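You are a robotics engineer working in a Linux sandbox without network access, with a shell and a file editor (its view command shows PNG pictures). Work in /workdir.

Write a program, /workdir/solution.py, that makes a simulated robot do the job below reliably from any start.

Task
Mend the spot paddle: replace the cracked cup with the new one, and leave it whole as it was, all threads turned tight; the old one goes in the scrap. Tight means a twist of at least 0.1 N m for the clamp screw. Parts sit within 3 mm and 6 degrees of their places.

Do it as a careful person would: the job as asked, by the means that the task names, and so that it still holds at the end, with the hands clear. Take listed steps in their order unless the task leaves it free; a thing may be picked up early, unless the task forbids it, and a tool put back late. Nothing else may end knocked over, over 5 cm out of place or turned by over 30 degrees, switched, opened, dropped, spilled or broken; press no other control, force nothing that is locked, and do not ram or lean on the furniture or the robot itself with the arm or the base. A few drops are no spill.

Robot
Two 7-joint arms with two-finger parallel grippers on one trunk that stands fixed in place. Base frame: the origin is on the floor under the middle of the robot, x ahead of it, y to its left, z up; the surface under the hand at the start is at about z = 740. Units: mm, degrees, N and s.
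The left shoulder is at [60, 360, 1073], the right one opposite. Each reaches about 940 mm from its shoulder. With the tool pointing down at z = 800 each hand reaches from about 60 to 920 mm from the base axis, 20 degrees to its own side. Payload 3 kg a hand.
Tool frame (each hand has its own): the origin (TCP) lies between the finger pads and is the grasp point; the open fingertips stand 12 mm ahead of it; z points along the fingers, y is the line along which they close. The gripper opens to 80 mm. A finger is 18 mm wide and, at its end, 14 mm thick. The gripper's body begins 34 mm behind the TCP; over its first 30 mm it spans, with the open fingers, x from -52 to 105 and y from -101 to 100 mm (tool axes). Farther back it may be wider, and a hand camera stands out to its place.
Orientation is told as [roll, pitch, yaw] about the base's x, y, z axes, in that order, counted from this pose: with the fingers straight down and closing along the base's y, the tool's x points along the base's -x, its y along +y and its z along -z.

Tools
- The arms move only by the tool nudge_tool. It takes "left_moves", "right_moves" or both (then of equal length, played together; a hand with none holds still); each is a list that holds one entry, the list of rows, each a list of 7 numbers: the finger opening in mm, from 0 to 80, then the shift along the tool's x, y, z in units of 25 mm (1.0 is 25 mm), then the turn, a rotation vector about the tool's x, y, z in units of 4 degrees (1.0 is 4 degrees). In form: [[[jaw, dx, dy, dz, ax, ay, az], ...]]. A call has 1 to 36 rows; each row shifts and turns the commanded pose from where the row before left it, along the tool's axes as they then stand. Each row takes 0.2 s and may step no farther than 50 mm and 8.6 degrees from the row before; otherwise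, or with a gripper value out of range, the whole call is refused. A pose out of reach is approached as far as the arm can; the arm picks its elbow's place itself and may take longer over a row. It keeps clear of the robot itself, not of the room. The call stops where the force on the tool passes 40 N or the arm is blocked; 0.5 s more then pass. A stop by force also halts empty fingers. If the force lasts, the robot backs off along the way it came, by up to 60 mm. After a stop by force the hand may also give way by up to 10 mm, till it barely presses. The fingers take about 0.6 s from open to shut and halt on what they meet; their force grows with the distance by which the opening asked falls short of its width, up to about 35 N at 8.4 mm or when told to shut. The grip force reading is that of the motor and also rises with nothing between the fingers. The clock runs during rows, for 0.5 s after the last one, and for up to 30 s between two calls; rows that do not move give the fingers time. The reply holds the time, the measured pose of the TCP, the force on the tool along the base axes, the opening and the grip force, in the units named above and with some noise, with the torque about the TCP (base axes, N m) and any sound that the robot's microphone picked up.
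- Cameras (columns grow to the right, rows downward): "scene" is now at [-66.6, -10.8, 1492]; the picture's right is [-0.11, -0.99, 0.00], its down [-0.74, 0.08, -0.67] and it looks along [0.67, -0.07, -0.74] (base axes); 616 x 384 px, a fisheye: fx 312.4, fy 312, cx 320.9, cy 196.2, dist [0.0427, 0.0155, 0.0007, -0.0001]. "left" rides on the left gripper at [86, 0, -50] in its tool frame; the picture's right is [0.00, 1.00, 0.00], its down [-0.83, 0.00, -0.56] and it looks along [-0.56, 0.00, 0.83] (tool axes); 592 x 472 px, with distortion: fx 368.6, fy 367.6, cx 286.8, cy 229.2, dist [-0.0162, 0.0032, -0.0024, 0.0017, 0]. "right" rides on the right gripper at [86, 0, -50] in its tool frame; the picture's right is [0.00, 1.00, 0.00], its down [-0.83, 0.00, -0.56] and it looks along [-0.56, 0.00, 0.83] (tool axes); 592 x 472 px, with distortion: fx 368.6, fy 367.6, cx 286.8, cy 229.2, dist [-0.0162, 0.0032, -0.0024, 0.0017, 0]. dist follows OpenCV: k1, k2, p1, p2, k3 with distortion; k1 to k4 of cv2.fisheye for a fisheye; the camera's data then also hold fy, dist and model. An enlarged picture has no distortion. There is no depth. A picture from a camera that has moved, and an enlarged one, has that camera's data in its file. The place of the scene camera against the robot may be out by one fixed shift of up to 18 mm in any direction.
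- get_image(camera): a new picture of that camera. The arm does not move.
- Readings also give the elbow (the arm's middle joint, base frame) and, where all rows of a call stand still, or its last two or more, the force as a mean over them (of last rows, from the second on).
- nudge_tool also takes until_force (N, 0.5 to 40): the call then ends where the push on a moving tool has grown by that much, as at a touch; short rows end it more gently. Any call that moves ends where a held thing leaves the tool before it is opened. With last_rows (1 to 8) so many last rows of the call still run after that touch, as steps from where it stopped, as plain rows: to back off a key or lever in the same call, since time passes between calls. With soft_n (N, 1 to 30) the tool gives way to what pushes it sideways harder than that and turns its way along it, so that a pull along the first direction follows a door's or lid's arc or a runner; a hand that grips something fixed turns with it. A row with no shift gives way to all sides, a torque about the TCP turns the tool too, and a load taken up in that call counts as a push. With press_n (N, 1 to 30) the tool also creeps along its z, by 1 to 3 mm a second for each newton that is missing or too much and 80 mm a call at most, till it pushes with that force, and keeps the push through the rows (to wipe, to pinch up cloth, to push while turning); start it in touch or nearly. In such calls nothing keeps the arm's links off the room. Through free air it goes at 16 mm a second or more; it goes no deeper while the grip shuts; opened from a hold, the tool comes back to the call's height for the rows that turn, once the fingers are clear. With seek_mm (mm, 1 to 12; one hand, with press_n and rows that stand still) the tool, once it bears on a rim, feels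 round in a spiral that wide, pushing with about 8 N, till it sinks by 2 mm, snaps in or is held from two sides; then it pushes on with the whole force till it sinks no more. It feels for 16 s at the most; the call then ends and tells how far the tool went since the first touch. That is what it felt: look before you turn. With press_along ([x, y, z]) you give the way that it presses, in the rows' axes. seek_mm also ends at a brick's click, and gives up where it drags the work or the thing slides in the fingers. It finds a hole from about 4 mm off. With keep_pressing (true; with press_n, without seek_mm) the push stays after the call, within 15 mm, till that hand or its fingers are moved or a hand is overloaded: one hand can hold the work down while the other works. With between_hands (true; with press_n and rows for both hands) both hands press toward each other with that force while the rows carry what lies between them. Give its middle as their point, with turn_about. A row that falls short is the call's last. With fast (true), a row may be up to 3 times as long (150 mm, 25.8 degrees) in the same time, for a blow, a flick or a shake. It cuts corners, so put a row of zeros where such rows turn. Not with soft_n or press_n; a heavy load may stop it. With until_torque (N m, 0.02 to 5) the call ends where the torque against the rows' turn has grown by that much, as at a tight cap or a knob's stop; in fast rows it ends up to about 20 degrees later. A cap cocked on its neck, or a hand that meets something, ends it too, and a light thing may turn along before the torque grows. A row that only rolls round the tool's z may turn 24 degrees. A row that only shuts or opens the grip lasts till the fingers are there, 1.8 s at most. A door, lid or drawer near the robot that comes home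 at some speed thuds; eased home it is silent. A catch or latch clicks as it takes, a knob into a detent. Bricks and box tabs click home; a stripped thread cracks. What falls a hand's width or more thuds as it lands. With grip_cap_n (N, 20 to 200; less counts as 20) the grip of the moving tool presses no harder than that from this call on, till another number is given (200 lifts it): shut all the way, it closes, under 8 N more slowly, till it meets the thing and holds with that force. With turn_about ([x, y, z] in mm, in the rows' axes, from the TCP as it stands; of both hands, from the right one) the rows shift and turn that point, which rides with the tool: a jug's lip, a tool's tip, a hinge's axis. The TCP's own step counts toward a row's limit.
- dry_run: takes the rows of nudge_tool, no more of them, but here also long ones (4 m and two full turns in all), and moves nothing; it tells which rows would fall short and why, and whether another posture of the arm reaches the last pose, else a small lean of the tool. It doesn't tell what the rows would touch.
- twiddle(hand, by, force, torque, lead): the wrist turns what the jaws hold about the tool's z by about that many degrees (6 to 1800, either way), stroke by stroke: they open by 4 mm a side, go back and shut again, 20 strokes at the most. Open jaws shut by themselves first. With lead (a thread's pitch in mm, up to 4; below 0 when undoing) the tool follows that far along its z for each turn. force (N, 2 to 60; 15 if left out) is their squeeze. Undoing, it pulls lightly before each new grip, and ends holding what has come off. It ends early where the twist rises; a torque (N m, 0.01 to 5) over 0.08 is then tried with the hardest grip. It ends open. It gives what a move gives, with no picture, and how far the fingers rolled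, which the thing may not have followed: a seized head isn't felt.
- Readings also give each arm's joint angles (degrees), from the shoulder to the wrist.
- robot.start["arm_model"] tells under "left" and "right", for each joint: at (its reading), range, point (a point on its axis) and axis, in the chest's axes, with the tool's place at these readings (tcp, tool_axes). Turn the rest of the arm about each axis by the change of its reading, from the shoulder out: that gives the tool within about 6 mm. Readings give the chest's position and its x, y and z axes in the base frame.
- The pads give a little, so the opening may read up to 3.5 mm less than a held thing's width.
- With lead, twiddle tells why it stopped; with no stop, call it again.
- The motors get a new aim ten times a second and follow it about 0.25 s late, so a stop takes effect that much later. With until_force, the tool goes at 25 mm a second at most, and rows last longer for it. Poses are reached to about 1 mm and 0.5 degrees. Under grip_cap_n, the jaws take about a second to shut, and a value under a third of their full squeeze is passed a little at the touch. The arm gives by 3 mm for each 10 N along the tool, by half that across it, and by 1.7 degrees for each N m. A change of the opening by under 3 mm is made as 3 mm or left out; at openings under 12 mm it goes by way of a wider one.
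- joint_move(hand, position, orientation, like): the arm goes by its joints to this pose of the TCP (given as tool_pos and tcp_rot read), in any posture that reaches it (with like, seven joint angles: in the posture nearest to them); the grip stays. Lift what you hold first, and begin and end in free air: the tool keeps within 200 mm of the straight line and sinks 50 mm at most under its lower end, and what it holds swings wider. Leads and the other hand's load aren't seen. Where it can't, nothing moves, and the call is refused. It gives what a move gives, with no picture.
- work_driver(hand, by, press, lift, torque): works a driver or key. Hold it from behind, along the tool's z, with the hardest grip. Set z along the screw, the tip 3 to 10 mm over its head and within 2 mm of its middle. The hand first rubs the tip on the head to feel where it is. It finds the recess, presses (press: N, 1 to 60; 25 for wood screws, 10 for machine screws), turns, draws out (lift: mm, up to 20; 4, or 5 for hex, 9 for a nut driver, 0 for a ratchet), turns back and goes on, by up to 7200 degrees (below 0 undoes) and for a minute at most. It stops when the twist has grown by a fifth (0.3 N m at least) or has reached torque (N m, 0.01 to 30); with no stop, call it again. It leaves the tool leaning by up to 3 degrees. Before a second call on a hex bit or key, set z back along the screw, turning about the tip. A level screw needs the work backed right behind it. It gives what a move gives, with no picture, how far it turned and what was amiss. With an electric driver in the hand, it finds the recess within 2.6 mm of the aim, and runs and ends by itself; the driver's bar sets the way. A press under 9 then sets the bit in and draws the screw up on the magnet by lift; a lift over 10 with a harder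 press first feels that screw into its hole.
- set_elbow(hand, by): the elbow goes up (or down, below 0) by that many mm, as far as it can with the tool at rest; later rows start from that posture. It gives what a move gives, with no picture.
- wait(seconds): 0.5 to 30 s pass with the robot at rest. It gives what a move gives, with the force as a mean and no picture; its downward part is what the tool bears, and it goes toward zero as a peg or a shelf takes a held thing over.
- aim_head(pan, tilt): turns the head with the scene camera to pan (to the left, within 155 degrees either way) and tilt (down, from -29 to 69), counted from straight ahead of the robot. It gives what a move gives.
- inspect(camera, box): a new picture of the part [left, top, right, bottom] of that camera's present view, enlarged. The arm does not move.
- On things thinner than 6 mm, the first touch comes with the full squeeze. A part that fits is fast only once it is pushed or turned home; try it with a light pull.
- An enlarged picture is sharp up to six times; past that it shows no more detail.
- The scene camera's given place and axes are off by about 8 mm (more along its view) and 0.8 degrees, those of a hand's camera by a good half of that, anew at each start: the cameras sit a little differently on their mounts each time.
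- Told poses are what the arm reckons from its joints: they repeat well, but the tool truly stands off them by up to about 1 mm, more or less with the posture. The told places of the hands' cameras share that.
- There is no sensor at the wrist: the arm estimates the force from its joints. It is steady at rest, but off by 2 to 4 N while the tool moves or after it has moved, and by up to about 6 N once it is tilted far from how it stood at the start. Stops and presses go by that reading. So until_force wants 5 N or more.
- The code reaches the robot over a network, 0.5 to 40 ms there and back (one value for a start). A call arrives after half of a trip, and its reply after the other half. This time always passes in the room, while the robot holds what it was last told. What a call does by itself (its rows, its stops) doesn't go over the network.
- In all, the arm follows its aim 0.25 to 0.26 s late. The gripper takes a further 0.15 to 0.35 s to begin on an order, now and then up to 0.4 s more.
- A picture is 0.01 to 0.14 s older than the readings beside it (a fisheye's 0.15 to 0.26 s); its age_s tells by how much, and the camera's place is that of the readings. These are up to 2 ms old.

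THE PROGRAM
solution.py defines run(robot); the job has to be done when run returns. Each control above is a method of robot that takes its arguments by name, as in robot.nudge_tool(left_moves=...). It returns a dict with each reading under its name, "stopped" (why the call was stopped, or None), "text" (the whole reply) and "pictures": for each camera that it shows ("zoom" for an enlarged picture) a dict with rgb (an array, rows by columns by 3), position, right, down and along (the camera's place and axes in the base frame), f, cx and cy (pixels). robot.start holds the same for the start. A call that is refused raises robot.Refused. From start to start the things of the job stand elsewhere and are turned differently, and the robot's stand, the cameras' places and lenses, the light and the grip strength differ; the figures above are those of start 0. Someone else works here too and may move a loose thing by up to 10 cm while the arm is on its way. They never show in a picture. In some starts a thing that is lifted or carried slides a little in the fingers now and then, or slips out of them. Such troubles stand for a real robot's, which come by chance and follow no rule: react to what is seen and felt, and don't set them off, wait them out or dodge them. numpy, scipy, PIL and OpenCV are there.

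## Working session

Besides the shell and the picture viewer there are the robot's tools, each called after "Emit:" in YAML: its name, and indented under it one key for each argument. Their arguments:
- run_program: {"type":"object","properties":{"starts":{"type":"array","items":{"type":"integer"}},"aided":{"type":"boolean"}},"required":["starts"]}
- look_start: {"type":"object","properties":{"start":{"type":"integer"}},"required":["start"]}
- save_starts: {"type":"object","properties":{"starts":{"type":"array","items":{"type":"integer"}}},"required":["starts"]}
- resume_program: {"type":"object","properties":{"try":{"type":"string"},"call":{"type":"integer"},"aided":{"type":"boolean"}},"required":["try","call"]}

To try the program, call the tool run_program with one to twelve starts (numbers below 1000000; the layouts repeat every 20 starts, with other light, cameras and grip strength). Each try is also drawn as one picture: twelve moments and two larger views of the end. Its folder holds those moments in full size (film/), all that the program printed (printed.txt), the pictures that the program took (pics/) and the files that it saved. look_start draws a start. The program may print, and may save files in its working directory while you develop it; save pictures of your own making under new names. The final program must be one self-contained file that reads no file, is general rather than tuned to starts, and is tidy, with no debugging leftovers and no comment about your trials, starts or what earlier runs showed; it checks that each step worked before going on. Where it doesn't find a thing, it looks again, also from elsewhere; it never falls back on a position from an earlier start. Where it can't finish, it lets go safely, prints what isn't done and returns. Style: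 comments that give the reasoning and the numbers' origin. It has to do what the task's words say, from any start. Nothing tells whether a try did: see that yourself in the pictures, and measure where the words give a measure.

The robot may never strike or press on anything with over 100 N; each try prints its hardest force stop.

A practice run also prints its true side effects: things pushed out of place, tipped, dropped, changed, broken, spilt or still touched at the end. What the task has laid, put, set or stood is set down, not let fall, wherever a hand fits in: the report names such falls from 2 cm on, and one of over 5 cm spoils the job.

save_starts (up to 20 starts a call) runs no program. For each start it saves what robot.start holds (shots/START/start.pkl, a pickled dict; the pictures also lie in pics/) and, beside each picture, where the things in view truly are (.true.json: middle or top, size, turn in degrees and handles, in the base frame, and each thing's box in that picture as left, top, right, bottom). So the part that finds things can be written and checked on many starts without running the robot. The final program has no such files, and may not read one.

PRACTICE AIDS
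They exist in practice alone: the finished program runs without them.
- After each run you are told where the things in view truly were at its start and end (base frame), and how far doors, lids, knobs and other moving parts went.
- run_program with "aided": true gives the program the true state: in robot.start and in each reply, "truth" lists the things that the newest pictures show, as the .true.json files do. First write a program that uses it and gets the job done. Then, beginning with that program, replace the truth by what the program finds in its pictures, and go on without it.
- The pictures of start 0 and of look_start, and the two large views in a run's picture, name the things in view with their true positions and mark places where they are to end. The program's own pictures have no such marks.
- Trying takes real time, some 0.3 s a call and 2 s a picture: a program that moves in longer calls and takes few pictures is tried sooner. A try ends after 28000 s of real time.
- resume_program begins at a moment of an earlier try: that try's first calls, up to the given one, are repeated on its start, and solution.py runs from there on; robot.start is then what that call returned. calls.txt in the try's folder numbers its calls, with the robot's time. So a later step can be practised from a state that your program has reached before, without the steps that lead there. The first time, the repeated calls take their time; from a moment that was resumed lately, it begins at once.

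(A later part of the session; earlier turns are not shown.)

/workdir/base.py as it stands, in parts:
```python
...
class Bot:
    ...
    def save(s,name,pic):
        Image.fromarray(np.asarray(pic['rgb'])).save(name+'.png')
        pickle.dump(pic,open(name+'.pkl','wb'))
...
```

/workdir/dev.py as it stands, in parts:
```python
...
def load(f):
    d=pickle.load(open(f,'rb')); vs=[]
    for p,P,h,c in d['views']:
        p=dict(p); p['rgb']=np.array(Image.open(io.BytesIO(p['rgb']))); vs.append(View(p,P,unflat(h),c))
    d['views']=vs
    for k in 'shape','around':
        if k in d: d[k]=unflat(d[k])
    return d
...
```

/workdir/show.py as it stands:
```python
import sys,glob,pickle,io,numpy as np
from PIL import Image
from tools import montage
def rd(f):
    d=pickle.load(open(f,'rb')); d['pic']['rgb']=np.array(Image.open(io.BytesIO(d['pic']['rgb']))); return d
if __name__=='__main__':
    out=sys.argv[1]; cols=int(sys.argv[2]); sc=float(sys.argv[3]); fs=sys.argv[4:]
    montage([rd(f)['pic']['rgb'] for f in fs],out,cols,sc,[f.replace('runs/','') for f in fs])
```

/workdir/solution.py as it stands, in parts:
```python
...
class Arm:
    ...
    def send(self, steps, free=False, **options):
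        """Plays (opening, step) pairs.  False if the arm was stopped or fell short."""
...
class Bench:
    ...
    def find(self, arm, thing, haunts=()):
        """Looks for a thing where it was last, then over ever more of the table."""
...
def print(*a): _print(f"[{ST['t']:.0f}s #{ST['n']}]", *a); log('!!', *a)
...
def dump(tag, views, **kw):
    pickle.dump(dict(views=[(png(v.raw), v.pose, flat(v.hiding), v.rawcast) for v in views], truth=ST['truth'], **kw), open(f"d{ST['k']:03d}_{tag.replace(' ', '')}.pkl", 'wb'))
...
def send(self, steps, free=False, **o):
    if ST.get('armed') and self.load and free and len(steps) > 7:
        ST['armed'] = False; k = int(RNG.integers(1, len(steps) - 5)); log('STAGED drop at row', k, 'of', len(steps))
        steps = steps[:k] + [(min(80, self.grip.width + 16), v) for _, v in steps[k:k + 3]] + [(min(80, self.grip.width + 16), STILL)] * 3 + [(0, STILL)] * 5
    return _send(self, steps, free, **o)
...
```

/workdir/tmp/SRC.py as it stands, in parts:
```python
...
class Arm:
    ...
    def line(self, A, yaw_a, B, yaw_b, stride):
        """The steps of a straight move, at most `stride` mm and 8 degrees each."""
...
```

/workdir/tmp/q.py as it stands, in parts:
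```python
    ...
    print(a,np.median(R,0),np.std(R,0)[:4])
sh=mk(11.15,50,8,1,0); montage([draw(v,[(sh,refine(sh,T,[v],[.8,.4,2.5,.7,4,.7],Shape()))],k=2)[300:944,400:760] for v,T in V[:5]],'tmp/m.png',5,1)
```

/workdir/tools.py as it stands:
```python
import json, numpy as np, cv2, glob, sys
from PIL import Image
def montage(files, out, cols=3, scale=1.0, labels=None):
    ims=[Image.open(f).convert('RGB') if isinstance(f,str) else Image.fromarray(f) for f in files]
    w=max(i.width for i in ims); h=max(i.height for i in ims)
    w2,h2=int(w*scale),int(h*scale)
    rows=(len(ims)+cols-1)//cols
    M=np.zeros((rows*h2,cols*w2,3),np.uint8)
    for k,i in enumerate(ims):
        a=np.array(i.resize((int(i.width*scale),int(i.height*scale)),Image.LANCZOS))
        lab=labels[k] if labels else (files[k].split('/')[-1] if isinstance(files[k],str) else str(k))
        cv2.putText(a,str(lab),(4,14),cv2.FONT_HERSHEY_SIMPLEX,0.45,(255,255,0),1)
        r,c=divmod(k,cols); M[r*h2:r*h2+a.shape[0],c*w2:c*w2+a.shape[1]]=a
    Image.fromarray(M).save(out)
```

View /workdir/start0/pics/000_scene.png

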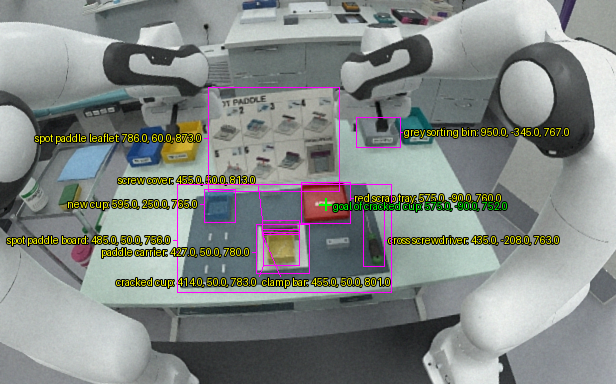

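```bash
cd /workdir && sed -n '1,/^def run/p' runs/020_start0/solution.py | head -n -1 > tmp/bot.py && cat tmp/bot.py > solution.py && cat >> solution.py <<'E'
def run(robot):
    b=Bot(robot); h='left'; b.quiet=True; b.jaw[h]=0
    def sc(): return min(b.find('clamp screw'),key=lambda t:abs(t['centre'][1]-86))['yaw']
    def ca(): return b.find('paddle carrier')[0]['yaw']
    b.send(h,[[0,0,0,1.5/25,0,0,0]]); print(b.last['left_wrist_force'],b.last['left_tool_pos'])
    data=[]
    def sweep(d,n,stop=None):
        for i in range(n):
            b.send(h,[[0,0,0,0,0,0,d/4]]); l=b.last
            data.append((d,l['left_tcp_rot'][2],sc(),ca(),l['left_wrist_torque'][2],l['left_wrist_force'][2],l['left_tool_pos'][2]))
            if stop is not None and sc()<=stop: break
    sweep(-2,45); sweep(2,60,-108); sweep(-2,45); sweep(2,60,-112); sweep(-2,45); sweep(2,70,-125); sweep(-2,50)
    pickle.dump(data,open('data.pkl','wb'))
    print(len(data),data[-1])
E
```

```text
(no output)
```

Emit:
resume_program:
  try: "020_start0"
  call: 80
  aided: true

```text
start 0: the program ran to its end; ended at 357 s after 333 calls; force stops 0; side effects: spotp driver is still touched; picture: runs/035_start0/film.png
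truly, at the start (base frame, mm): new cup middle [595.0, 250.0, 765.0], turned -90.0 degrees; clamp bar middle [455.0, 50.0, 801.0], turned -90.0 degrees; screw cover middle [455.0, 50.0, 813.0], turned -90.0 degrees; cracked cup middle [414.0, 50.0, 783.0], turned -90.0 degrees; scrap top [575.0, -90.0, 752.0], turned -90.0 degrees; red scrap tray middle [575.0, -90.0, 760.0], turned -90.0 degrees; cross screwdriver middle [435.0, -208.0, 763.0], turned 0.0 degrees; spot paddle leaflet middle [786.0, 60.0, 873.0], turned -86.0 degrees; spot paddle board middle [485.0, 50.0, 756.0], turned -90.0 degrees; paddle carrier middle [427.0, 50.0, 780.0], turned -90.0 degrees; grey sorting bin middle [950.0, -345.0, 767.0], turned -90.0 degrees
truly, at the end (base frame, mm): new cup middle [595.0, 250.0, 765.0], turned -90.0 degrees; rubber pad strip middle [455.0, 50.0, 794.0], turned -90.0 degrees; clamp bar middle [455.0, 50.0, 801.0], turned -90.0 degrees; clamp screw middle [455.0, 86.0, 797.0], turned -35.0 degrees; screw cover middle [483.0, 238.0, 762.0], turned -90.0 degrees; cracked cup middle [415.0, 50.0, 783.0], turned -90.0 degrees; scrap top [575.0, -90.0, 752.0], turned -90.0 degrees; cross screwdriver middle [454.0, 82.0, 909.0], turned -137.0 degrees; paddle carrier middle [427.0, 50.0, 780.0], turned -90.0 degrees; spot paddle board middle [485.0, 50.0, 756.0], turned -90.0 degrees; red scrap tray middle [575.0, -90.0, 760.0], turned -90.0 degrees; spot paddle leaflet middle [786.0, 60.0, 873.0], turned -86.0 degrees
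[1.5, 0.3, 2.5] [456.5, 84.5, 989.0]
332 (-2, 50.5, -35.0, -90.0, -0.1, 3.8, 989.1)
```

```bash
cd /workdir && cat > t13.py <<'E'
import pickle,numpy as np,sys
import matplotlib; matplotlib.use('Agg'); import matplotlib.pyplot as P
d=np.array(pickle.load(open(sys.argv[1],'rb')))
f,a=P.subplots(3,1,figsize=(12,11))
a[0].plot(d[:,1],label='tool');a[0].plot(d[:,2],label='screw');a[0].plot(d[:,3],label='carrier');a[0].legend();a[0].grid()
a[1].plot(d[:,4],'.-');a[1].grid()
for s,c in((1,'r'),(-1,'b')): m=d[:,0]*s>0; a[2].plot(d[m,2]-d[m,3]-90,d[m,4],c+'.')
a[2].grid();P.tight_layout();P.savefig('tmp/m.png',dpi=80)
E
python t13.py runs/035_start0/data.pkl
```

```text
Traceback (most recent call last):
  File "/workdir/t13.py", line 2, in <module>
    import matplotlib; matplotlib.use('Agg'); import matplotlib.pyplot as P
    ^^^^^^^^^^^^^^^^^
ModuleNotFoundError: No module named 'matplotlib'
```

```bash
cd /workdir && cat > t13.py <<'E'
import pickle,numpy as np,sys,cv2
def plot(series,W=1100,H=330,dots=False):
    im=np.full((H,W,3),255,np.uint8); X=np.concatenate([s[0] for s in series]);Y=np.concatenate([s[1] for s in series])
    fx=lambda x:(50+(x-X.min())/(np.ptp(X)+1e-9)*(W-60)).astype(int); fy=lambda y:(H-20-(y-Y.min())/(np.ptp(Y)+1e-9)*(H-30)).astype(int)
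    def ticks(v):
        st=10**np.floor(np.log10(np.ptp(v)/3)); st*= 5 if np.ptp(v)/st>25 else 2 if np.ptp(v)/st>12 else 1
        return np.arange(np.ceil(v.min()/st)*st,v.max(),st)
    for t in ticks(X): x=int(fx(np.array(t))); cv2.line(im,(x,0),(x,H-20),(225,)*3); cv2.putText(im,f'{t:g}',(x-12,H-5),0,.4,(0,0,0))
    for t in ticks(Y): y=int(fy(np.array(t))); cv2.line(im,(50,y),(W,y),(225,)*3); cv2.putText(im,f'{round(t,3):g}',(2,y+4),0,.4,(0,0,0))
    for (x,y),c in zip(series,[(0,0,255),(255,0,0),(0,160,0),(0,0,0)]):
        p=np.c_[fx(x),fy(y)].astype(np.int32)
        if not dots: cv2.polylines(im,[p],False,c,1,cv2.LINE_AA)
        for q in p: cv2.circle(im,tuple(map(int,q)),2,c,-1)
    return im
if __name__=='__main__':
    d=np.array(pickle.load(open(sys.argv[1],'rb'))); n=np.arange(len(d))*1.
    cv2.imwrite('tmp/m.png',np.vstack([plot([(n,d[:,1]),(n,d[:,2]),(n,d[:,3])]),plot([(n,d[:,4])]),plot([((d[:,2]-d[:,3]-90)[m],d[m,4]) for m in (d[:,0]>0,d[:,0]<0)],dots=True)]))
E
python t13.py runs/035_start0/data.pkl
```

```text
(no output)
```

View /workdir/tmp/m.png

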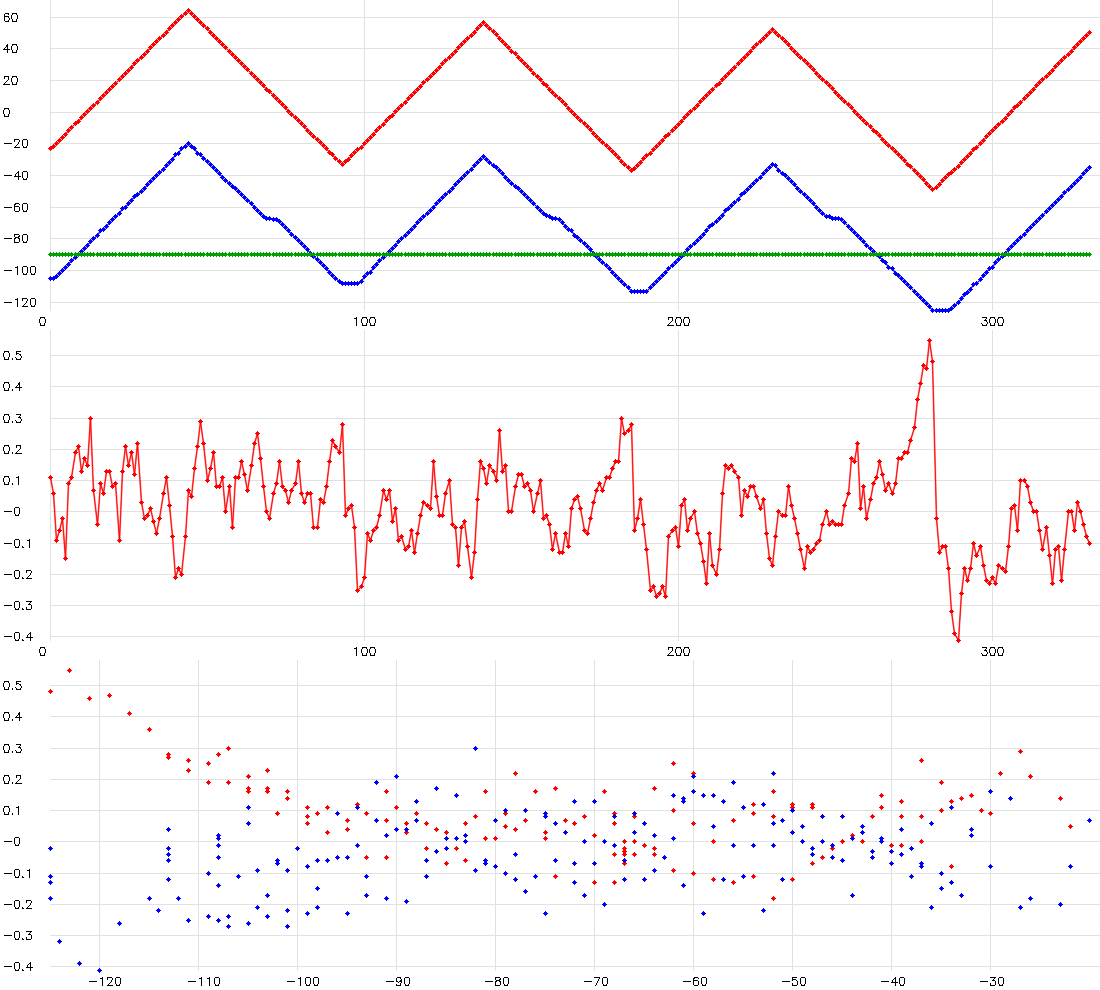

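```bash
cd /workdir && cat tmp/bot.py > solution.py && cat >> solution.py <<'E'
def run(robot):
    b=Bot(robot); h='left'; b.quiet=True; b.jaw[h]=0
    def sc(): return min(b.find('clamp screw'),key=lambda t:abs(t['centre'][1]-86))['yaw']
    def ca(): return b.find('paddle carrier')[0]['yaw']
    def tq(): return b.last['left_wrist_torque'][2]
    def turn(d,n,**k): b.send(h,[[0,0,0,0,0,0,d/4]]*n,**k)
    b.send(h,[[0,0,0,1.5/25,0,0,0]])
    def back(to=-55):
        while sc()<to: turn(-4,1)
        turn(2,3)
    for tau in (0.1,0.15,0.2,0.3,0.4):
        out=[]
        for i in range(5):
            back(); t0=tq(); turn(2,36,until_torque=tau); out.append((sc()-ca()-90+67,round(tq()-t0,2)))
        print(tau,out)
    D={}
    for p in range(5):
        back()
        while sc()>-112:
            turn(3.5,2); t=tq(); a=sc(); turn(-2,1); D.setdefault(int((-67-a)//6)*6,[]).append(t-tq())
    print({k:(round(np.mean(v),3),round(np.std(v),2),len(v)) for k,v in sorted(D.items())})
    for i in range(30):
        turn(2.5,2); print((sc(),ca(),tq(),b.last.get('heard','')),end=' ')
        if b.last.get('heard') or abs(ca()+90)>5: break
E
```

```text
(no output)
```

Emit:
resume_program:
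  try: "020_start0"
  call: 80
  aided: true

```text
start 0: the program ran to its end; ended at 723 s after 608 calls; force stops 0; side effects: spotp driver is still touched; picture: runs/036_start0/film.png
truly, at the start (base frame, mm): new cup middle [595.0, 250.0, 765.0], turned -90.0 degrees; clamp bar middle [455.0, 50.0, 801.0], turned -90.0 degrees; screw cover middle [455.0, 50.0, 813.0], turned -90.0 degrees; cracked cup middle [414.0, 50.0, 783.0], turned -90.0 degrees; scrap top [575.0, -90.0, 752.0], turned -90.0 degrees; red scrap tray middle [575.0, -90.0, 760.0], turned -90.0 degrees; cross screwdriver middle [435.0, -208.0, 763.0], turned 0.0 degrees; spot paddle leaflet middle [786.0, 60.0, 873.0], turned -86.0 degrees; spot paddle board middle [485.0, 50.0, 756.0], turned -90.0 degrees; paddle carrier middle [427.0, 50.0, 780.0], turned -90.0 degrees; grey sorting bin middle [950.0, -345.0, 767.0], turned -90.0 degrees
truly, at the end (base frame, mm): new cup middle [595.0, 250.0, 765.0], turned -90.0 degrees; rubber pad strip middle [455.0, 50.0, 794.0], turned -90.0 degrees; clamp bar middle [455.0, 50.0, 801.0], turned -90.0 degrees; clamp screw middle [455.0, 86.0, 796.0], turned -172.0 degrees; clamp screw middle [455.0, 14.0, 796.0], turned -90.0 degrees; screw cover middle [483.0, 238.0, 762.0], turned -90.0 degrees; cracked cup middle [415.0, 50.0, 783.0], turned -90.0 degrees; scrap top [575.0, -90.0, 752.0], turned -90.0 degrees; cross screwdriver middle [456.0, 90.0, 909.0], turned 90.0 degrees; paddle carrier middle [427.0, 50.0, 780.0], turned -90.0 degrees; spot paddle board middle [485.0, 50.0, 756.0], turned -90.0 degrees; red scrap tray middle [575.0, -90.0, 760.0], turned -90.0 degrees; spot paddle leaflet middle [786.0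, 60.0, 873.0], turned -86.0 degrees
0.1 [(3.0, 0.11), (5.0, 0.01), (9.0, 0.15), (9.0, 0.01), (12.0, 0.19)]
0.15 [(-8.0, 0.07), (-31.0, -0.02), (-30.0, 0.0), (-46.0, -0.14), (-26.0, 0.18)]
0.2 [(-54.0, 0.16), (-42.0, 0.12), (10.0, 0.11), (-46.0, -0.12), (-8.0, 0.24)]
0.3 [(-48.0, 0.03), (-57.0, 0.05), (-55.0, 0.2), (-43.0, 0.03), (-39.0, 0.02)]
0.4 [(-50.0, 0.01), (-44.0, 0.13), (-57.0, 0.06), (-49.0, 0.02), (-54.0, 0.36)]
{-12: (np.float64(-0.04), np.float64(0.05), 5), -6: (np.float64(0.0), np.float64(0.05), 7), 0: (np.float64(0.008), np.float64(0.07), 6), 6: (np.float64(0.04), np.float64(0.04), 6), 12: (np.float64(0.035), np.float64(0.04), 6), 18: (np.float64(0.072), np.float64(0.07), 5), 24: (np.float64(0.15), np.float64(0.06), 6), 30: (np.float64(0.226), np.float64(0.04), 7), 36: (np.float64(0.198), np.float64(0.05), 6), 42: (np.float64(0.335), np.float64(0.04), 6), 48: (np.float64(0.395), np.float64(0.01), 2)}
(-115.0, -90.0, 0.16, '') (-120.0, -90.0, 0.28, '') (-125.0, -90.0, 0.44, '') (-130.0, -90.0, 0.55, '') (-135.0, -90.0, 0.64, '') (-140.0, -90.0, 0.61, '') (-145.0, -90.0, 0.53, '') (-150.0, -90.0, 0.65, '') (-155.0, -90.0, 0.84, '') (-160.0, -90.0, 0.87, '') (-165.0, -90.0, 0.99, '') (-167.0, -90.0, 0.94, '') (-168.0, -90.0, 0.78, '') (-168.0, -90.0, 0.8, '') (-168.0, -90.0, 0.67, '') (-168.0, -90.0, 0.48, '') (-168.0, -90.0, 0.38, '') (-168.0, -90.0, 0.74, '') (-171.0, -90.0, 0.85, '') (-172.0, -90.0, 0.68, '') (-172.0, -90.0, 0.69, '') (-172.0, -90.0, 0.52, '') (-172.0, -90.0, 0.44, '') (-172.0, -90.0, 0.19, '') (-172.0, -90.0, 0.14, '') (-172.0, -90.0, -0.04, '') (-172.0, -90.0, 0.63, '') (-172.0, -90.0, 0.67, '') (-172.0, -90.0, 0.62, '') (-172.0, -90.0, 0.59, '')
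```

View /workdir/runs/020_start0/film.png

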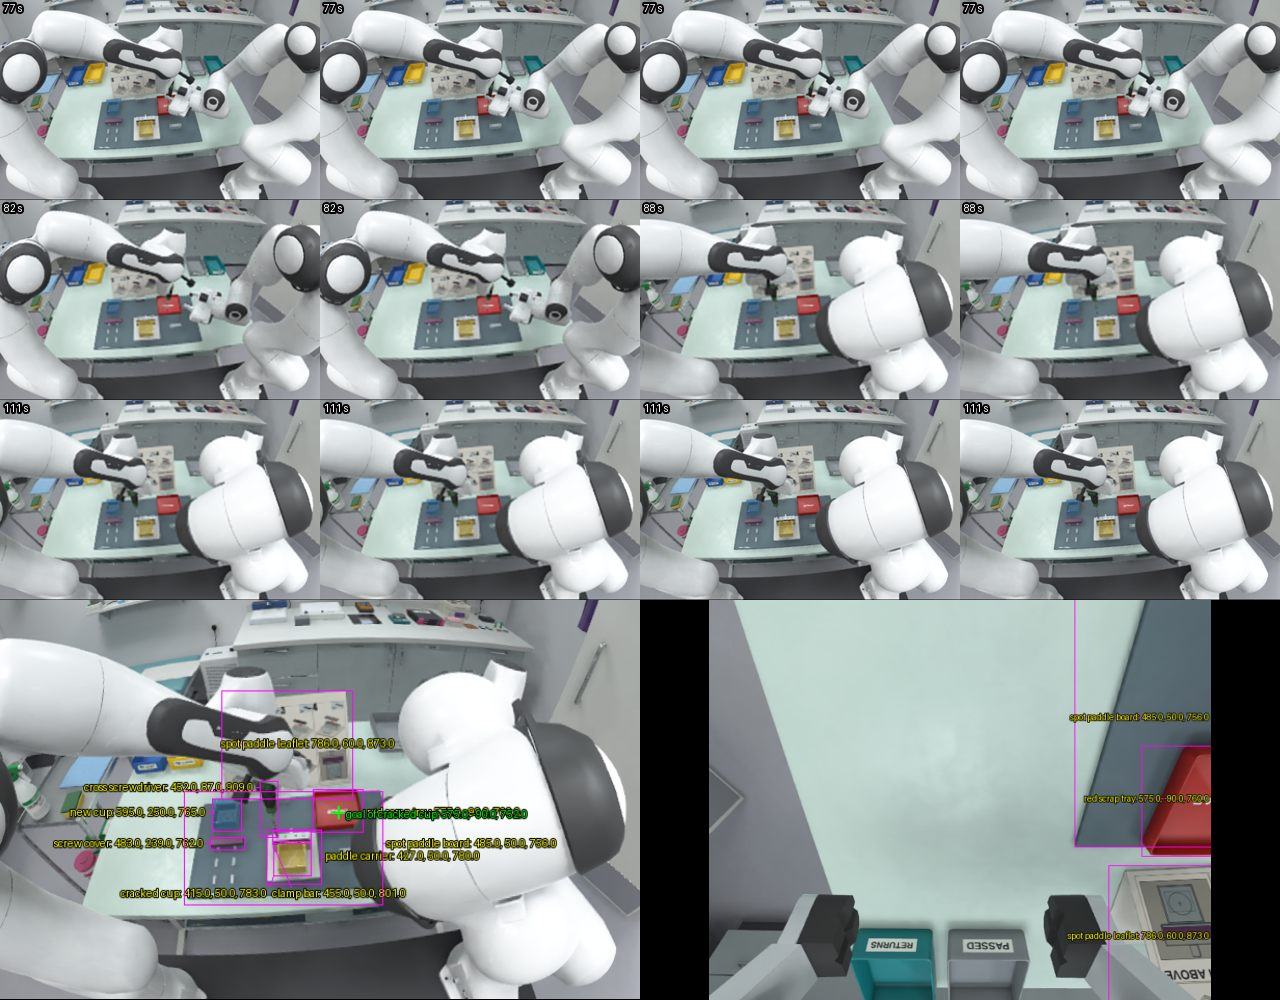

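```bash
cd /workdir && for r in 015 016 017 018 019; do echo == $r; sed -n '/^def run/,$p' runs/${r}_start0/solution.py | cut -c1-260; done; ls runs/01[5-9]_start0 | tr '\n' ' '; cat runs/019_start0/printed.txt | cut -c1-170 | tail -22; python - <<'E'
import json,glob
for s in (0,1,2,3,7,13):
    f=glob.glob(f'shots/{s}/pics/*scene.true.json')
    t=json.load(open(f[0])); t=t if isinstance(t,list) else t.get('things',t)
    print([x for x in t if 'driver' in x['name']])
E
```

```text
== 015
def run(robot):
    b=Bot(robot); h='right'
    b.say(h); b.quiet=True
    def sc(): return min(b.find('clamp screw'),key=lambda t:abs(t['centre'][1]-86))
    b.rel(h,[0,0,1.0]); b.say(h)
    def tz(): return b.last['right_wrist_torque'][2]
    def step(a,n=1):
        b.send(h,[[0,0,0,0,0,0,0]]); t0=tz()
        b.send(h,[[0,0,0,0,0,0,a/4/n]]*n); t1=tz(); g=b.last['right_finger_gap']; p=b.last['right_tool_pos']; y=sc()['yaw']
        b.send(h,[[18,0,0,0,0,0,0]]); t3=tz()
        print(a,'held',round(t1-t3,2),'rise',round(t1-t0,2),'gap',g,p,b.last['right_tcp_rot'][2],'screw',y,sc()['yaw'],b.find('paddle carrier')[0]['yaw'])
    def back(a): b.send(h,[[18,0,0,0,0,0,-a/16]]*4)
    step(50,3); back(50)
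    for k in range(3):
        for i in range(8): step(10)
        back(80)
    for k in range(4): step(80,4); back(80)
    back(-80)
    for k in range(2):
        for i in range(8): step(-10)
        back(-80)
== 016
def run(robot):
    b=Bot(robot); h='right'
    b.say(h)
    def sc(): return min(b.find('clamp screw'),key=lambda t:abs(t['centre'][1]-86))
    if b.pose(h)[0][2]>850:
        b.to('left',[450,400,1000],[0,0,0]); b.to(h,[455,86,860],[0,0,130],jaw=18)
    else: b.rel(h,[0,0,20]); b.to(h,[455,86,840],[0,0,130])
    b.img(h); b.down(h,[455,86,825],[0,0,130],step=5); b.down(h,[455,86,819],[0,0,130],step=2)
    b.quiet=True
    def tz(): return b.last['right_wrist_torque'][2]
    def step(a,n=1):
        b.send(h,[[0,0,0,0,0,0,0]]); t0=tz()
        b.send(h,[[0,0,0,0,0,0,a/4/n]]*n); t1=tz(); g=b.last['right_finger_gap']; p=b.last['right_tool_pos']; y=sc()['yaw']; F=b.last['right_wrist_force']
        b.send(h,[[18,0,0,0,0,0,0]]); t3=tz()
        print(a,'held',round(t1-t3,2),'rise',round(t1-t0,2),'gap',g,p,F,b.last['right_tcp_rot'][2],'screw',sc()['yaw'],b.find('paddle carrier')[0]['yaw'])
    def back(a): b.send(h,[[18,0,0,0,0,0,-a/16]]*4)
    for k in range(2):
        for i in range(4): step(20)
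        back(80)
    for k in range(4): step(80,4); back(80)
    back(-80)
    for k in range(2):
        for i in range(4): step(-20)
        back(-80)
== 017
def run(robot):
    b=Bot(robot); h='right'
    b.say(h)
    def sc(): return min(b.find('clamp screw'),key=lambda t:abs(t['centre'][1]-86))
    if b.pose(h)[0][2]>850:
        b.to('left',[450,400,1000],[0,0,0]); b.to(h,[455,86,860],[0,0,130],jaw=18)
    else: b.rel(h,[0,0,20]); b.to(h,[455,86,840],[0,0,130])
    b.img(h); b.down(h,[455,86,825],[0,0,130],step=5); b.down(h,[455,86,819],[0,0,130],step=2)
    b.quiet=True
    def tz(): return b.last['right_wrist_torque'][2]
    def step(a,n=1):
        b.send(h,[[0,0,0,0,0,0,0]]); t0=tz()
        b.send(h,[[0,0,0,0,0,0,a/4/n]]*n); t1=tz(); g=b.last['right_finger_gap']; p=b.last['right_tool_pos']; y=sc()['yaw']; F=b.last['right_wrist_force']
        b.send(h,[[18,0,0,0,0,0,0]]); t3=tz()
        print(a,'held',round(t1-t3,2),'rise',round(t1-t0,2),'gap',g,p,F,b.last['right_tcp_rot'][2],'screw',sc()['yaw'],b.find('paddle carrier')[0]['yaw'])
    def back(a): b.send(h,[[18,0,0,0,0,0,-a/16]]*4)
    for k in range(2):
        for i in range(4): step(20)
        back(80)
    for k in range(4): step(80,4); back(80)
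    back(-80)
    for k in range(2):
        for i in range(4): step(-20)
        back(-80)
== 018
def run(robot):
    b=Bot(robot); h='right'
    b.to('left',[450,400,1000],[0,0,0]); b.say(h)
    b.to(h,[420,-208,900],[0,0,180],jaw=50)
    b.shots(h,[420,-208,763],[(220,[0,-30,180]),(200,[0,0,180])],'d',box=(150,90,440,380))
    b.to(h,[398,-208,830],[0,0,180]); b.img(h,'d2'); b.down(h,[398,-208,780],[0,0,180],step=10); b.down(h,[398,-208,764],[0,0,180],step=3); b.img(h,'d3'); b.grip(h,0); b.img(h,'d4'); b.truth(['driver'])
    b.rel(h,[0,0,200],step=15); print(b.last['right_joint angles'])
    b.to(h,[420,-208,980],[0,0,120]); b.to(h,[420,-208,980],[0,0,60]); print(b.last['right_joint angles'])
    R=np.array([[0,0,-1.],[-np.sin(np.radians(60)),np.cos(np.radians(60)),0],[np.cos(np.radians(60)),np.sin(np.radians(60)),0]]).T
    b.cmd[h]=b.pose(h); b.go(h,[480,-80,950],R); print(b.last['right_joint angles']); b.img('scene','s1'); b.truth(['driver'])
    b.to('left',[480,-80,1060],[0,0,60],jaw=50); b.img('left','l1'); b.truth(['driver'])
    b.down('left',[480,-80,1002],[0,0,60],step=5); b.img('left','l2'); b.img('right','r2'); b.img('scene','s2')
== 019
def run(robot):
    b=Bot(robot); h='left'
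    b.jaw['right']=0
    b.grip(h,0); b.truth(['driver']); b.grip('right',60); b.truth(['driver'])
    p,R=b.pose('right'); b.go('right',p-100*R[:,2]); b.img(h,'h0'); b.truth(['driver'])
    b.rel(h,[0,0,50]); b.to('right',[450,-400,1000],[0,0,0])
    b.to(h,[455,86,1030],[0,0,0]); b.down(h,[455,86,1010],[0,0,0],step=4); b.grip(h,0,2); b.img(h,'h1'); b.zoom(h,(230,100,350,196),'h1z'); b.truth(['driver','clamp screw'])
    def rep(l): print({k:v for k,v in l.items() if not k.startswith(('left_','right_','chest','head','text','truth','pictures','left j','right j'))}); b.say(h); b.truth(['driver','clamp screw','carrier'])
    b.last=robot.work_driver(hand=h,by=30,press=10,lift=4,torque=0.2); rep(b.last)
    b.img(h,'h2'); b.zoom(h,(230,100,350,196),'h2z')
runs/015_start0: calls.txt film film.png printed.txt solution.py  runs/016_start0: calls.txt film film.png pics printed.txt solution.py  runs/017_start0: calls.txt film film.png pics printed.txt solution.py  runs/018_start0: calls.txt d0.pkl d0.png d0z.pkl d0z.png d1.pkl d1.png d1z.pkl d1z.png d2.pkl d2.png d3.pkl d3.png d4.pkl d4.png film film.png l1.pkl l1.png l2.pkl l2.png pics printed.txt r2.pkl r2.png s1.pkl s1.png s2.pkl s2.png solution.py  runs/019_start0: calls.txt film film.png h0.pkl h0.png h1.pkl h1.png h1z.pkl h1z.png h2.pkl h2.png h2z.pkl h2z.png pics printed.txt solution.py l 78.7 [480.1, -80.5, 1002.5] [-0.1, 0.3, 59.8] e [ 0.6 -0.7  1.1] F [0.35, -0.68, 2.02] T [0.25, 0.01, 0.0] gap 27.2 34.6  
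   T cross screwdriver [481.0, -80.0, 912.0] -11.0 90 [810.0, 1014.0]
r 80.5 [480.0, -80.1, 950.9] [24.9, -89.9, 34.8] e [0.  0.  0.8] F [-1.3, 5.08, 1.75] T [-0.22, 0.3, -0.35] gap 60.2 0.0  
   T cross screwdriver [479.0, -80.0, 910.0] 111.0 90 [808.0, 1012.0]
r 81.9 [430.0, -166.6, 951.7] [28.9, -89.9, 30.8] e [ 0.5 -0.2  0.6] F [-0.6, 5.8, 4.2] T [-0.34, 0.32, -0.3] gap 60.2 0.0  
   T cross screwdriver [479.0, -80.0, 910.0] 111.0 90 [808.0, 1012.0]
l 83.0 [479.9, -79.7, 1051.4] [-0.1, 0.3, 59.8] e [0.4 0.1 0. ] F [0.2, 0.0, -2.0] T [0.22, -0.06, -0.12] gap 24.3 33.9  
r 86.3 [450.6, -400.4, 999.9] [0.0, 0.0, 0.1] e [ 0.6 -0.4 -0.1] F [-0.1, 1.6, -0.1] T [-0.22, 0.24, -0.04] gap 60.2 0.1  
l 88.5 [455.3, 86.3, 1030.3] [0.5, 0.0, 0.3] e [0.3 0.3 0.3] F [0.8, -1.1, -2.2] T [0.01, -0.11, -0.07] gap 24.3 34.7  
l 90.2 [454.6, 85.3, 1010.5] [0.0, 0.1, -0.2] e [-0.4 -0.7  0.5] F [0.2, -1.1, -0.7] T [0.04, -0.13, -0.01] gap 24.3 34.6  
l 91.1 [454.5, 85.4, 1010.1] [0.0, 0.0, -0.2] e [-0.5 -0.6  0.1] F [-0.03, -0.89, -0.07] T [-0.01, -0.16, -0.04] gap 24.3 35.0  
   T clamp screw [455.0, 86.0, 796.0] -90.0 0 [783.0, 810.0]
   T clamp screw [455.0, 14.0, 796.0] -90.0 0 [783.0, 810.0]
   T cross screwdriver [454.0, 86.0, 919.0] 46.0 90 [817.0, 1021.0]
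{'stopped': 'the bit has found no recess', 'time': 154.5, 'turned': 0.0}
l 154.5 [463.8, 86.3, 999.7] [-0.5, 2.0, -93.0] e [  8.8   0.3 -10.3] F [0.68, -0.27, 2.62] T [0.01, -0.14, 0.01] gap 24.3 34.2 the bit has found no recess 
   T clamp screw [455.0, 86.0, 796.0] -90.0 0 [783.0, 810.0]
   T clamp screw [455.0, 14.0, 796.0] -90.0 0 [783.0, 810.0]
   T cross screwdriver [464.0, 90.0, 909.0] 86.0 88 [806.0, 1011.0]
   T paddle carrier [427.0, 50.0, 780.0] -90.0 0 [748.0, 811.0]
[{'name': 'cross screwdriver', 'centre': [435.0, -208.0, 763.0], 'size': [204.0, 34.0, 31.0], 'yaw': 0.0, 'tilt': 0, 'foot_top_z': [748.0, 779.0], 'handles': [[379.0, -208.0, 763.0]], 'box': [363, 209, 384, 266]}]
[{'name': 'cross screwdriver', 'centre': [485.0, -308.0, 763.0], 'size': [204.0, 34.0, 31.0], 'yaw': 0.0, 'tilt': 0, 'foot_top_z': [748.0, 779.0], 'handles': [[429.0, -308.0, 763.0]], 'box': [299, 281, 332, 327]}]
[{'name': 'cross screwdriver', 'centre': [535.0, -208.0, 763.0], 'size': [204.0, 34.0, 31.0], 'yaw': 0.0, 'tilt': 0, 'foot_top_z': [748.0, 779.0], 'handles': [[479.0, -208.0, 763.0]], 'box': [393, 157, 407, 207]}]
[{'name': 'cross screwdriver', 'centre': [385.0, -258.0, 763.0], 'size': [204.0, 34.0, 31.0], 'yaw': 0.0, 'tilt': 0, 'foot_top_z': [748.0, 779.0], 'handles': [[329.0, -258.0, 763.0]], 'box': [401, 177, 422, 237]}]
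[{'name': 'cross screwdriver', 'centre': [435.0, -258.0, 763.0], 'size': [204.0, 34.0, 31.0], 'yaw': 0.0, 'tilt': 0, 'foot_top_z': [748.0, 779.0], 'handles': [[379.0, -258.0, 763.0]], 'box': [377, 178, 400, 233]}]
[{'name': 'cross screwdriver', 'centre': [435.0, -308.0, 763.0], 'size': [204.0, 34.0, 31.0], 'yaw': 0.0, 'tilt': 0, 'foot_top_z': [748.0, 779.0], 'handles': [[379.0, -308.0, 763.0]], 'box': [394, 165, 418, 221]}]
```

```bash
cd /workdir && python - <<'E'
from PIL import Image
ims=[Image.open(f'runs/020_start0/{n}.png').convert('RGB') for n in ('h1','h1z','h2','h2z')]
print([i.size for i in ims])
W=Image.new('RGB',(1184,944))
for k,i in enumerate(ims): W.paste(i.resize((592,472)),(592*(k%2),472*(k//2)))
W.save('tmp/m.png')
E
```

```text
[(592, 472), (592, 476), (592, 472), (592, 476)]
```

View /workdir/tmp/m.png

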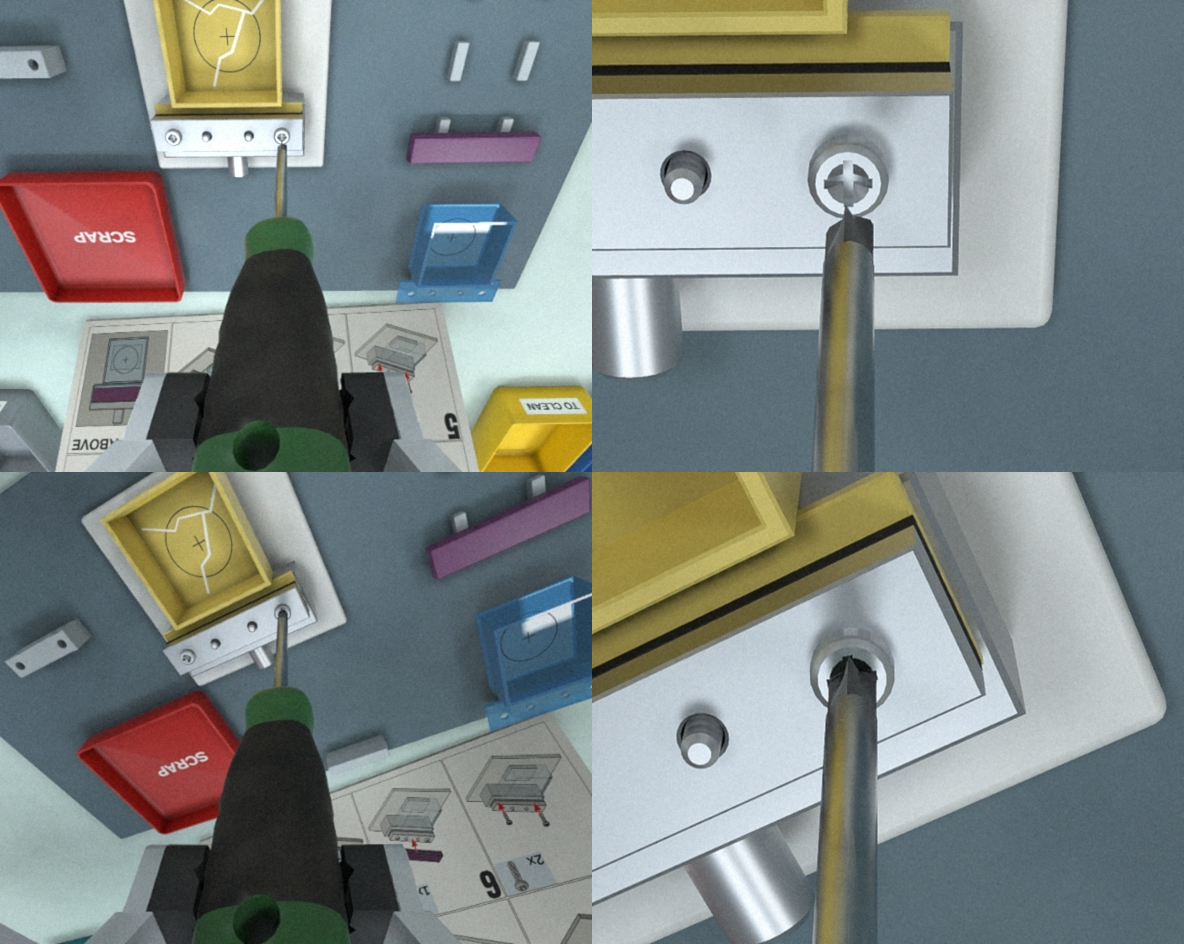

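```bash
cd /workdir && python - <<'E'
from PIL import Image
ims=[Image.open(f'runs/018_start0/{n}.png').convert('RGB') for n in ('d0','d1z','d2','d4','l1','r2')]
W=Image.new('RGB',(592*3,944))
for k,i in enumerate(ims): W.paste(i.resize((592,472)),(592*(k%3),472*(k//3)))
W.save('tmp/m.png')
E
cat runs/018_start0/printed.txt | cut -c1-170; cat dev.py
```

```text
l 45.1 [450.2, 400.0, 999.8] [-0.1, -0.2, 0.2] e [ 0.2  0.  -0.2] F [1.0, 0.7, -0.2] T [0.11, -0.15, 0.01] gap 40.3 0.1  
r 45.1 [527.8, 49.5, 898.6] [-0.4, -25.3, 179.6] e [ 0.1 -0.1 -0.1] F [-2.1, 0.4, -3.3] T [-0.01, -0.13, 0.03] gap 80.0 0.1  
r 47.2 [421.9, -208.9, 900.9] [0.3, 0.3, -179.5] e [ 1.9 -0.9  0.9] F [-0.7, -0.1, -1.6] T [0.0, 0.03, -0.12] gap 50.0 0.0  
r 53.7 [397.7, -207.9, 830.4] [0.1, -0.1, -179.9] e [-0.3  0.1  0.4] F [0.2, -1.0, -1.3] T [0.11, 0.19, -0.03] gap 50.0 0.2  
r 55.6 [398.9, -207.9, 780.0] [0.1, -0.1, 179.6] e [ 0.9  0.1 -0. ] F [-0.9, -0.3, 0.8] T [-0.03, 0.06, -0.04] gap 50.0 0.1  
r 57.4 [397.2, -207.8, 763.7] [-0.4, -0.1, -179.9] e [-0.8  0.2 -0.3] F [0.0, 0.4, -1.2] T [-0.06, 0.0, 0.09] gap 50.0 0.0  
r 59.2 [397.0, -208.0, 763.7] [-0.3, 0.2, -180.0] e [-1.  -0.  -0.3] F [-0.11, -0.2, 0.03] T [0.0, 0.12, 0.06] gap 31.4 35.0  
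   T cross screwdriver [435.0, -208.0, 763.0] 0.0 0 [748.0, 779.0]
r 62.8 [396.8, -208.3, 964.6] [0.0, 0.1, -179.9] e [-1.2 -0.3  0.6] F [-0.7, -0.5, -2.0] T [-0.03, 0.16, -0.23] gap 31.4 35.5  
[-24.3, -32.8, 51.7, 157.1, 33.8, 49.8, -181.0]
r 64.9 [419.9, -208.4, 979.1] [-0.1, 0.0, 120.3] e [-0.1 -0.4 -0.9] F [-0.4, -0.5, -2.3] T [0.06, 0.12, -0.1] gap 31.4 35.2  
r 67.1 [420.2, -208.0, 979.5] [0.0, -0.2, 59.8] e [ 0.2 -0.  -0.5] F [-0.7, -0.7, -1.9] T [0.06, 0.01, -0.19] gap 31.4 34.5  
[-46.0, -49.7, 68.0, 150.3, 51.4, 65.1, -75.5]
r 70.1 [479.8, -79.7, 950.3] [60.3, -90.0, -0.6] e [-0.2  0.3  0.3] F [-1.3, 5.2, 2.2] T [-0.26, 0.14, -0.48] gap 31.4 35.0  
[-50.2, 21.7, 67.2, 152.4, 132.5, 62.8, -180.3]
   T cross screwdriver [480.0, -80.0, 912.0] 47.0 90 [810.0, 1014.0]
l 73.5 [480.3, -80.0, 1059.1] [0.1, -0.1, 60.1] e [ 0.3  0.  -0.9] F [-0.4, 0.7, 1.6] T [-0.13, -0.2, 0.05] gap 50.4 0.1  
   T cross screwdriver [481.0, -80.0, 912.0] 42.0 90 [810.0, 1014.0]
l 76.7 [479.6, -79.8, 1001.5] [0.1, -0.1, 60.1] e [-0.4  0.2 -0.5] F [0.2, 0.0, 1.3] T [0.22, -0.01, -0.03] gap 50.4 0.0  
import sys,glob,pickle,io,os,time,numpy as np,types,cv2
from PIL import Image
from tools import montage
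from show import rd
np.set_printoptions(suppress=True,linewidth=200,precision=2)
def build(files):
    src=''.join(open('/workdir/src/'+f).read() for f in files); open('/workdir/tmp/SRC.py','w').write(src); m=types.ModuleType('S'); sys.modules['S']=m; exec(compile(src,'/workdir/tmp/SRC.py','exec'),m.__dict__); return m
S=build([f for f in sorted(os.listdir('/workdir/src'),key=lambda f:f.replace('b_parts','b_z')) if f[0] in 'abcde' and f.endswith('.py')]); globals().update({k:v for k,v in S.__dict__.items() if not k.startswith('__')})
def pic(run,label):
    f=glob.glob(f'{run}/???_{label}.pkl'); return rd(sorted(f)[-1]) if f else None
RUNS=['runs/023_start100']+sorted(glob.glob('runs/024_*'))
def tcp(d):
    h=d['cam']; T=np.eye(4); T[:3,:3]=Rotation.from_euler('xyz',d['read'][h+'_tcp_rot'],degrees=True).as_matrix(); T[:3,3]=d['read'][h+'_tool_pos']; return T@DOWN
def told(p):
    T=np.eye(4); T[:3,:3]=Rotation.from_matrix(np.c_[p['right'],p['down'],p['along']]).as_matrix(); T[:3,3]=p['position']; return T
def truth(d,name):
    OFF={'spot paddle board':(0,0,8),'paddle carrier':(28,0,0),'screw cover':(0,0,0),'clamp bar':(0,0,0),'rubber pad strip':(0,0,0),'new cup':(40.5,0,23),'cracked cup':(40.5,0,23),'red scrap tray':(0,0,0)}
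    t=[t for t in d['truth'] if t['name']==name]
    if not t: return None
    t=t[0]; return pose(*t['centre'][:2],t['foot_top_z'][0],t['yaw']+90)@pose(*OFF[name])
def mkview(d,mount=None,cast=(0,0,0)):
    T=tcp(d); gap=d['read'][d['cam']+'_finger_gap']; v=View(d['pic'],told(d['pic']) if mount is None else T@mount,hand(gap).at(T),cast); v.tool=T; v.gap=gap; return v
def draw(view,items,around=None,k=1,reach=2):
    im=cv2.resize(np.clip(view.rgb,0,255).astype('uint8'),None,fx=k,fy=k,interpolation=cv2.INTER_CUBIC)
    for shape,T in items:
        e=view.shown(shape,T,around or Shape()).edges
        if not len(e): continue
        uv=view.pixels(e[:,:3],T); f,ac,w=view.match(e,T,reach); ok=(norm(f-uv,axis=1)<1.2)&(w>.1)
        for u,o in zip(uv,ok): cv2.circle(im,tuple(np.round((u*k+(k-1)/2)*16).astype(int)),18,(0,255,0) if o else (255,0,0),-1,cv2.LINE_AA,4)
    return im
OLD,NEW,STRIP,BAR=cup(YELLOW),cup(BLUE),slat(5,BLACK),slat(9,STEEL)
def assembly(names):
    return CARRIER+union(s.at(T) for n,s,T in (('old',OLD,pose(z=41)),('new',NEW,pose(z=41)),('strip',STRIP,pose(z=44)),('bar',BAR,pose(z=49)),('s1',SCREW,pose(0,36,58)),('s2',SCREW,pose(0,-36,58)),('cover',COVER,pose(z=59))) if n in names)
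def unflat(f): return Shape(*f)
def load(f):
    d=pickle.load(open(f,'rb')); vs=[]
    for p,P,h,c in d['views']:
        p=dict(p); p['rgb']=np.array(Image.open(io.BytesIO(p['rgb']))); vs.append(View(p,P,unflat(h),c))
    d['views']=vs
    for k in 'shape','around':
        if k in d: d[k]=unflat(d[k])
    return d
NAMES={'carrier': 'paddle carrier', 'scrap tray': 'red scrap tray', 'pad strip': 'rubber pad strip', 'left screw': 'clamp screw', 'right screw': 'clamp screw'}
SHAPES={'screw cover':COVER,'clamp bar':BAR,'pad strip':STRIP,'cracked cup':OLD,'new cup':NEW,'left screw':SCREW,'right screw':SCREW,'scrap tray':TRAY}
def tcentre(tr,name,near):
    c=[t for t in tr if t['name']==NAMES.get(name,name) and 'centre' in t]
    return min(c,key=lambda t:norm(near-t['centre'])) if c else None
```

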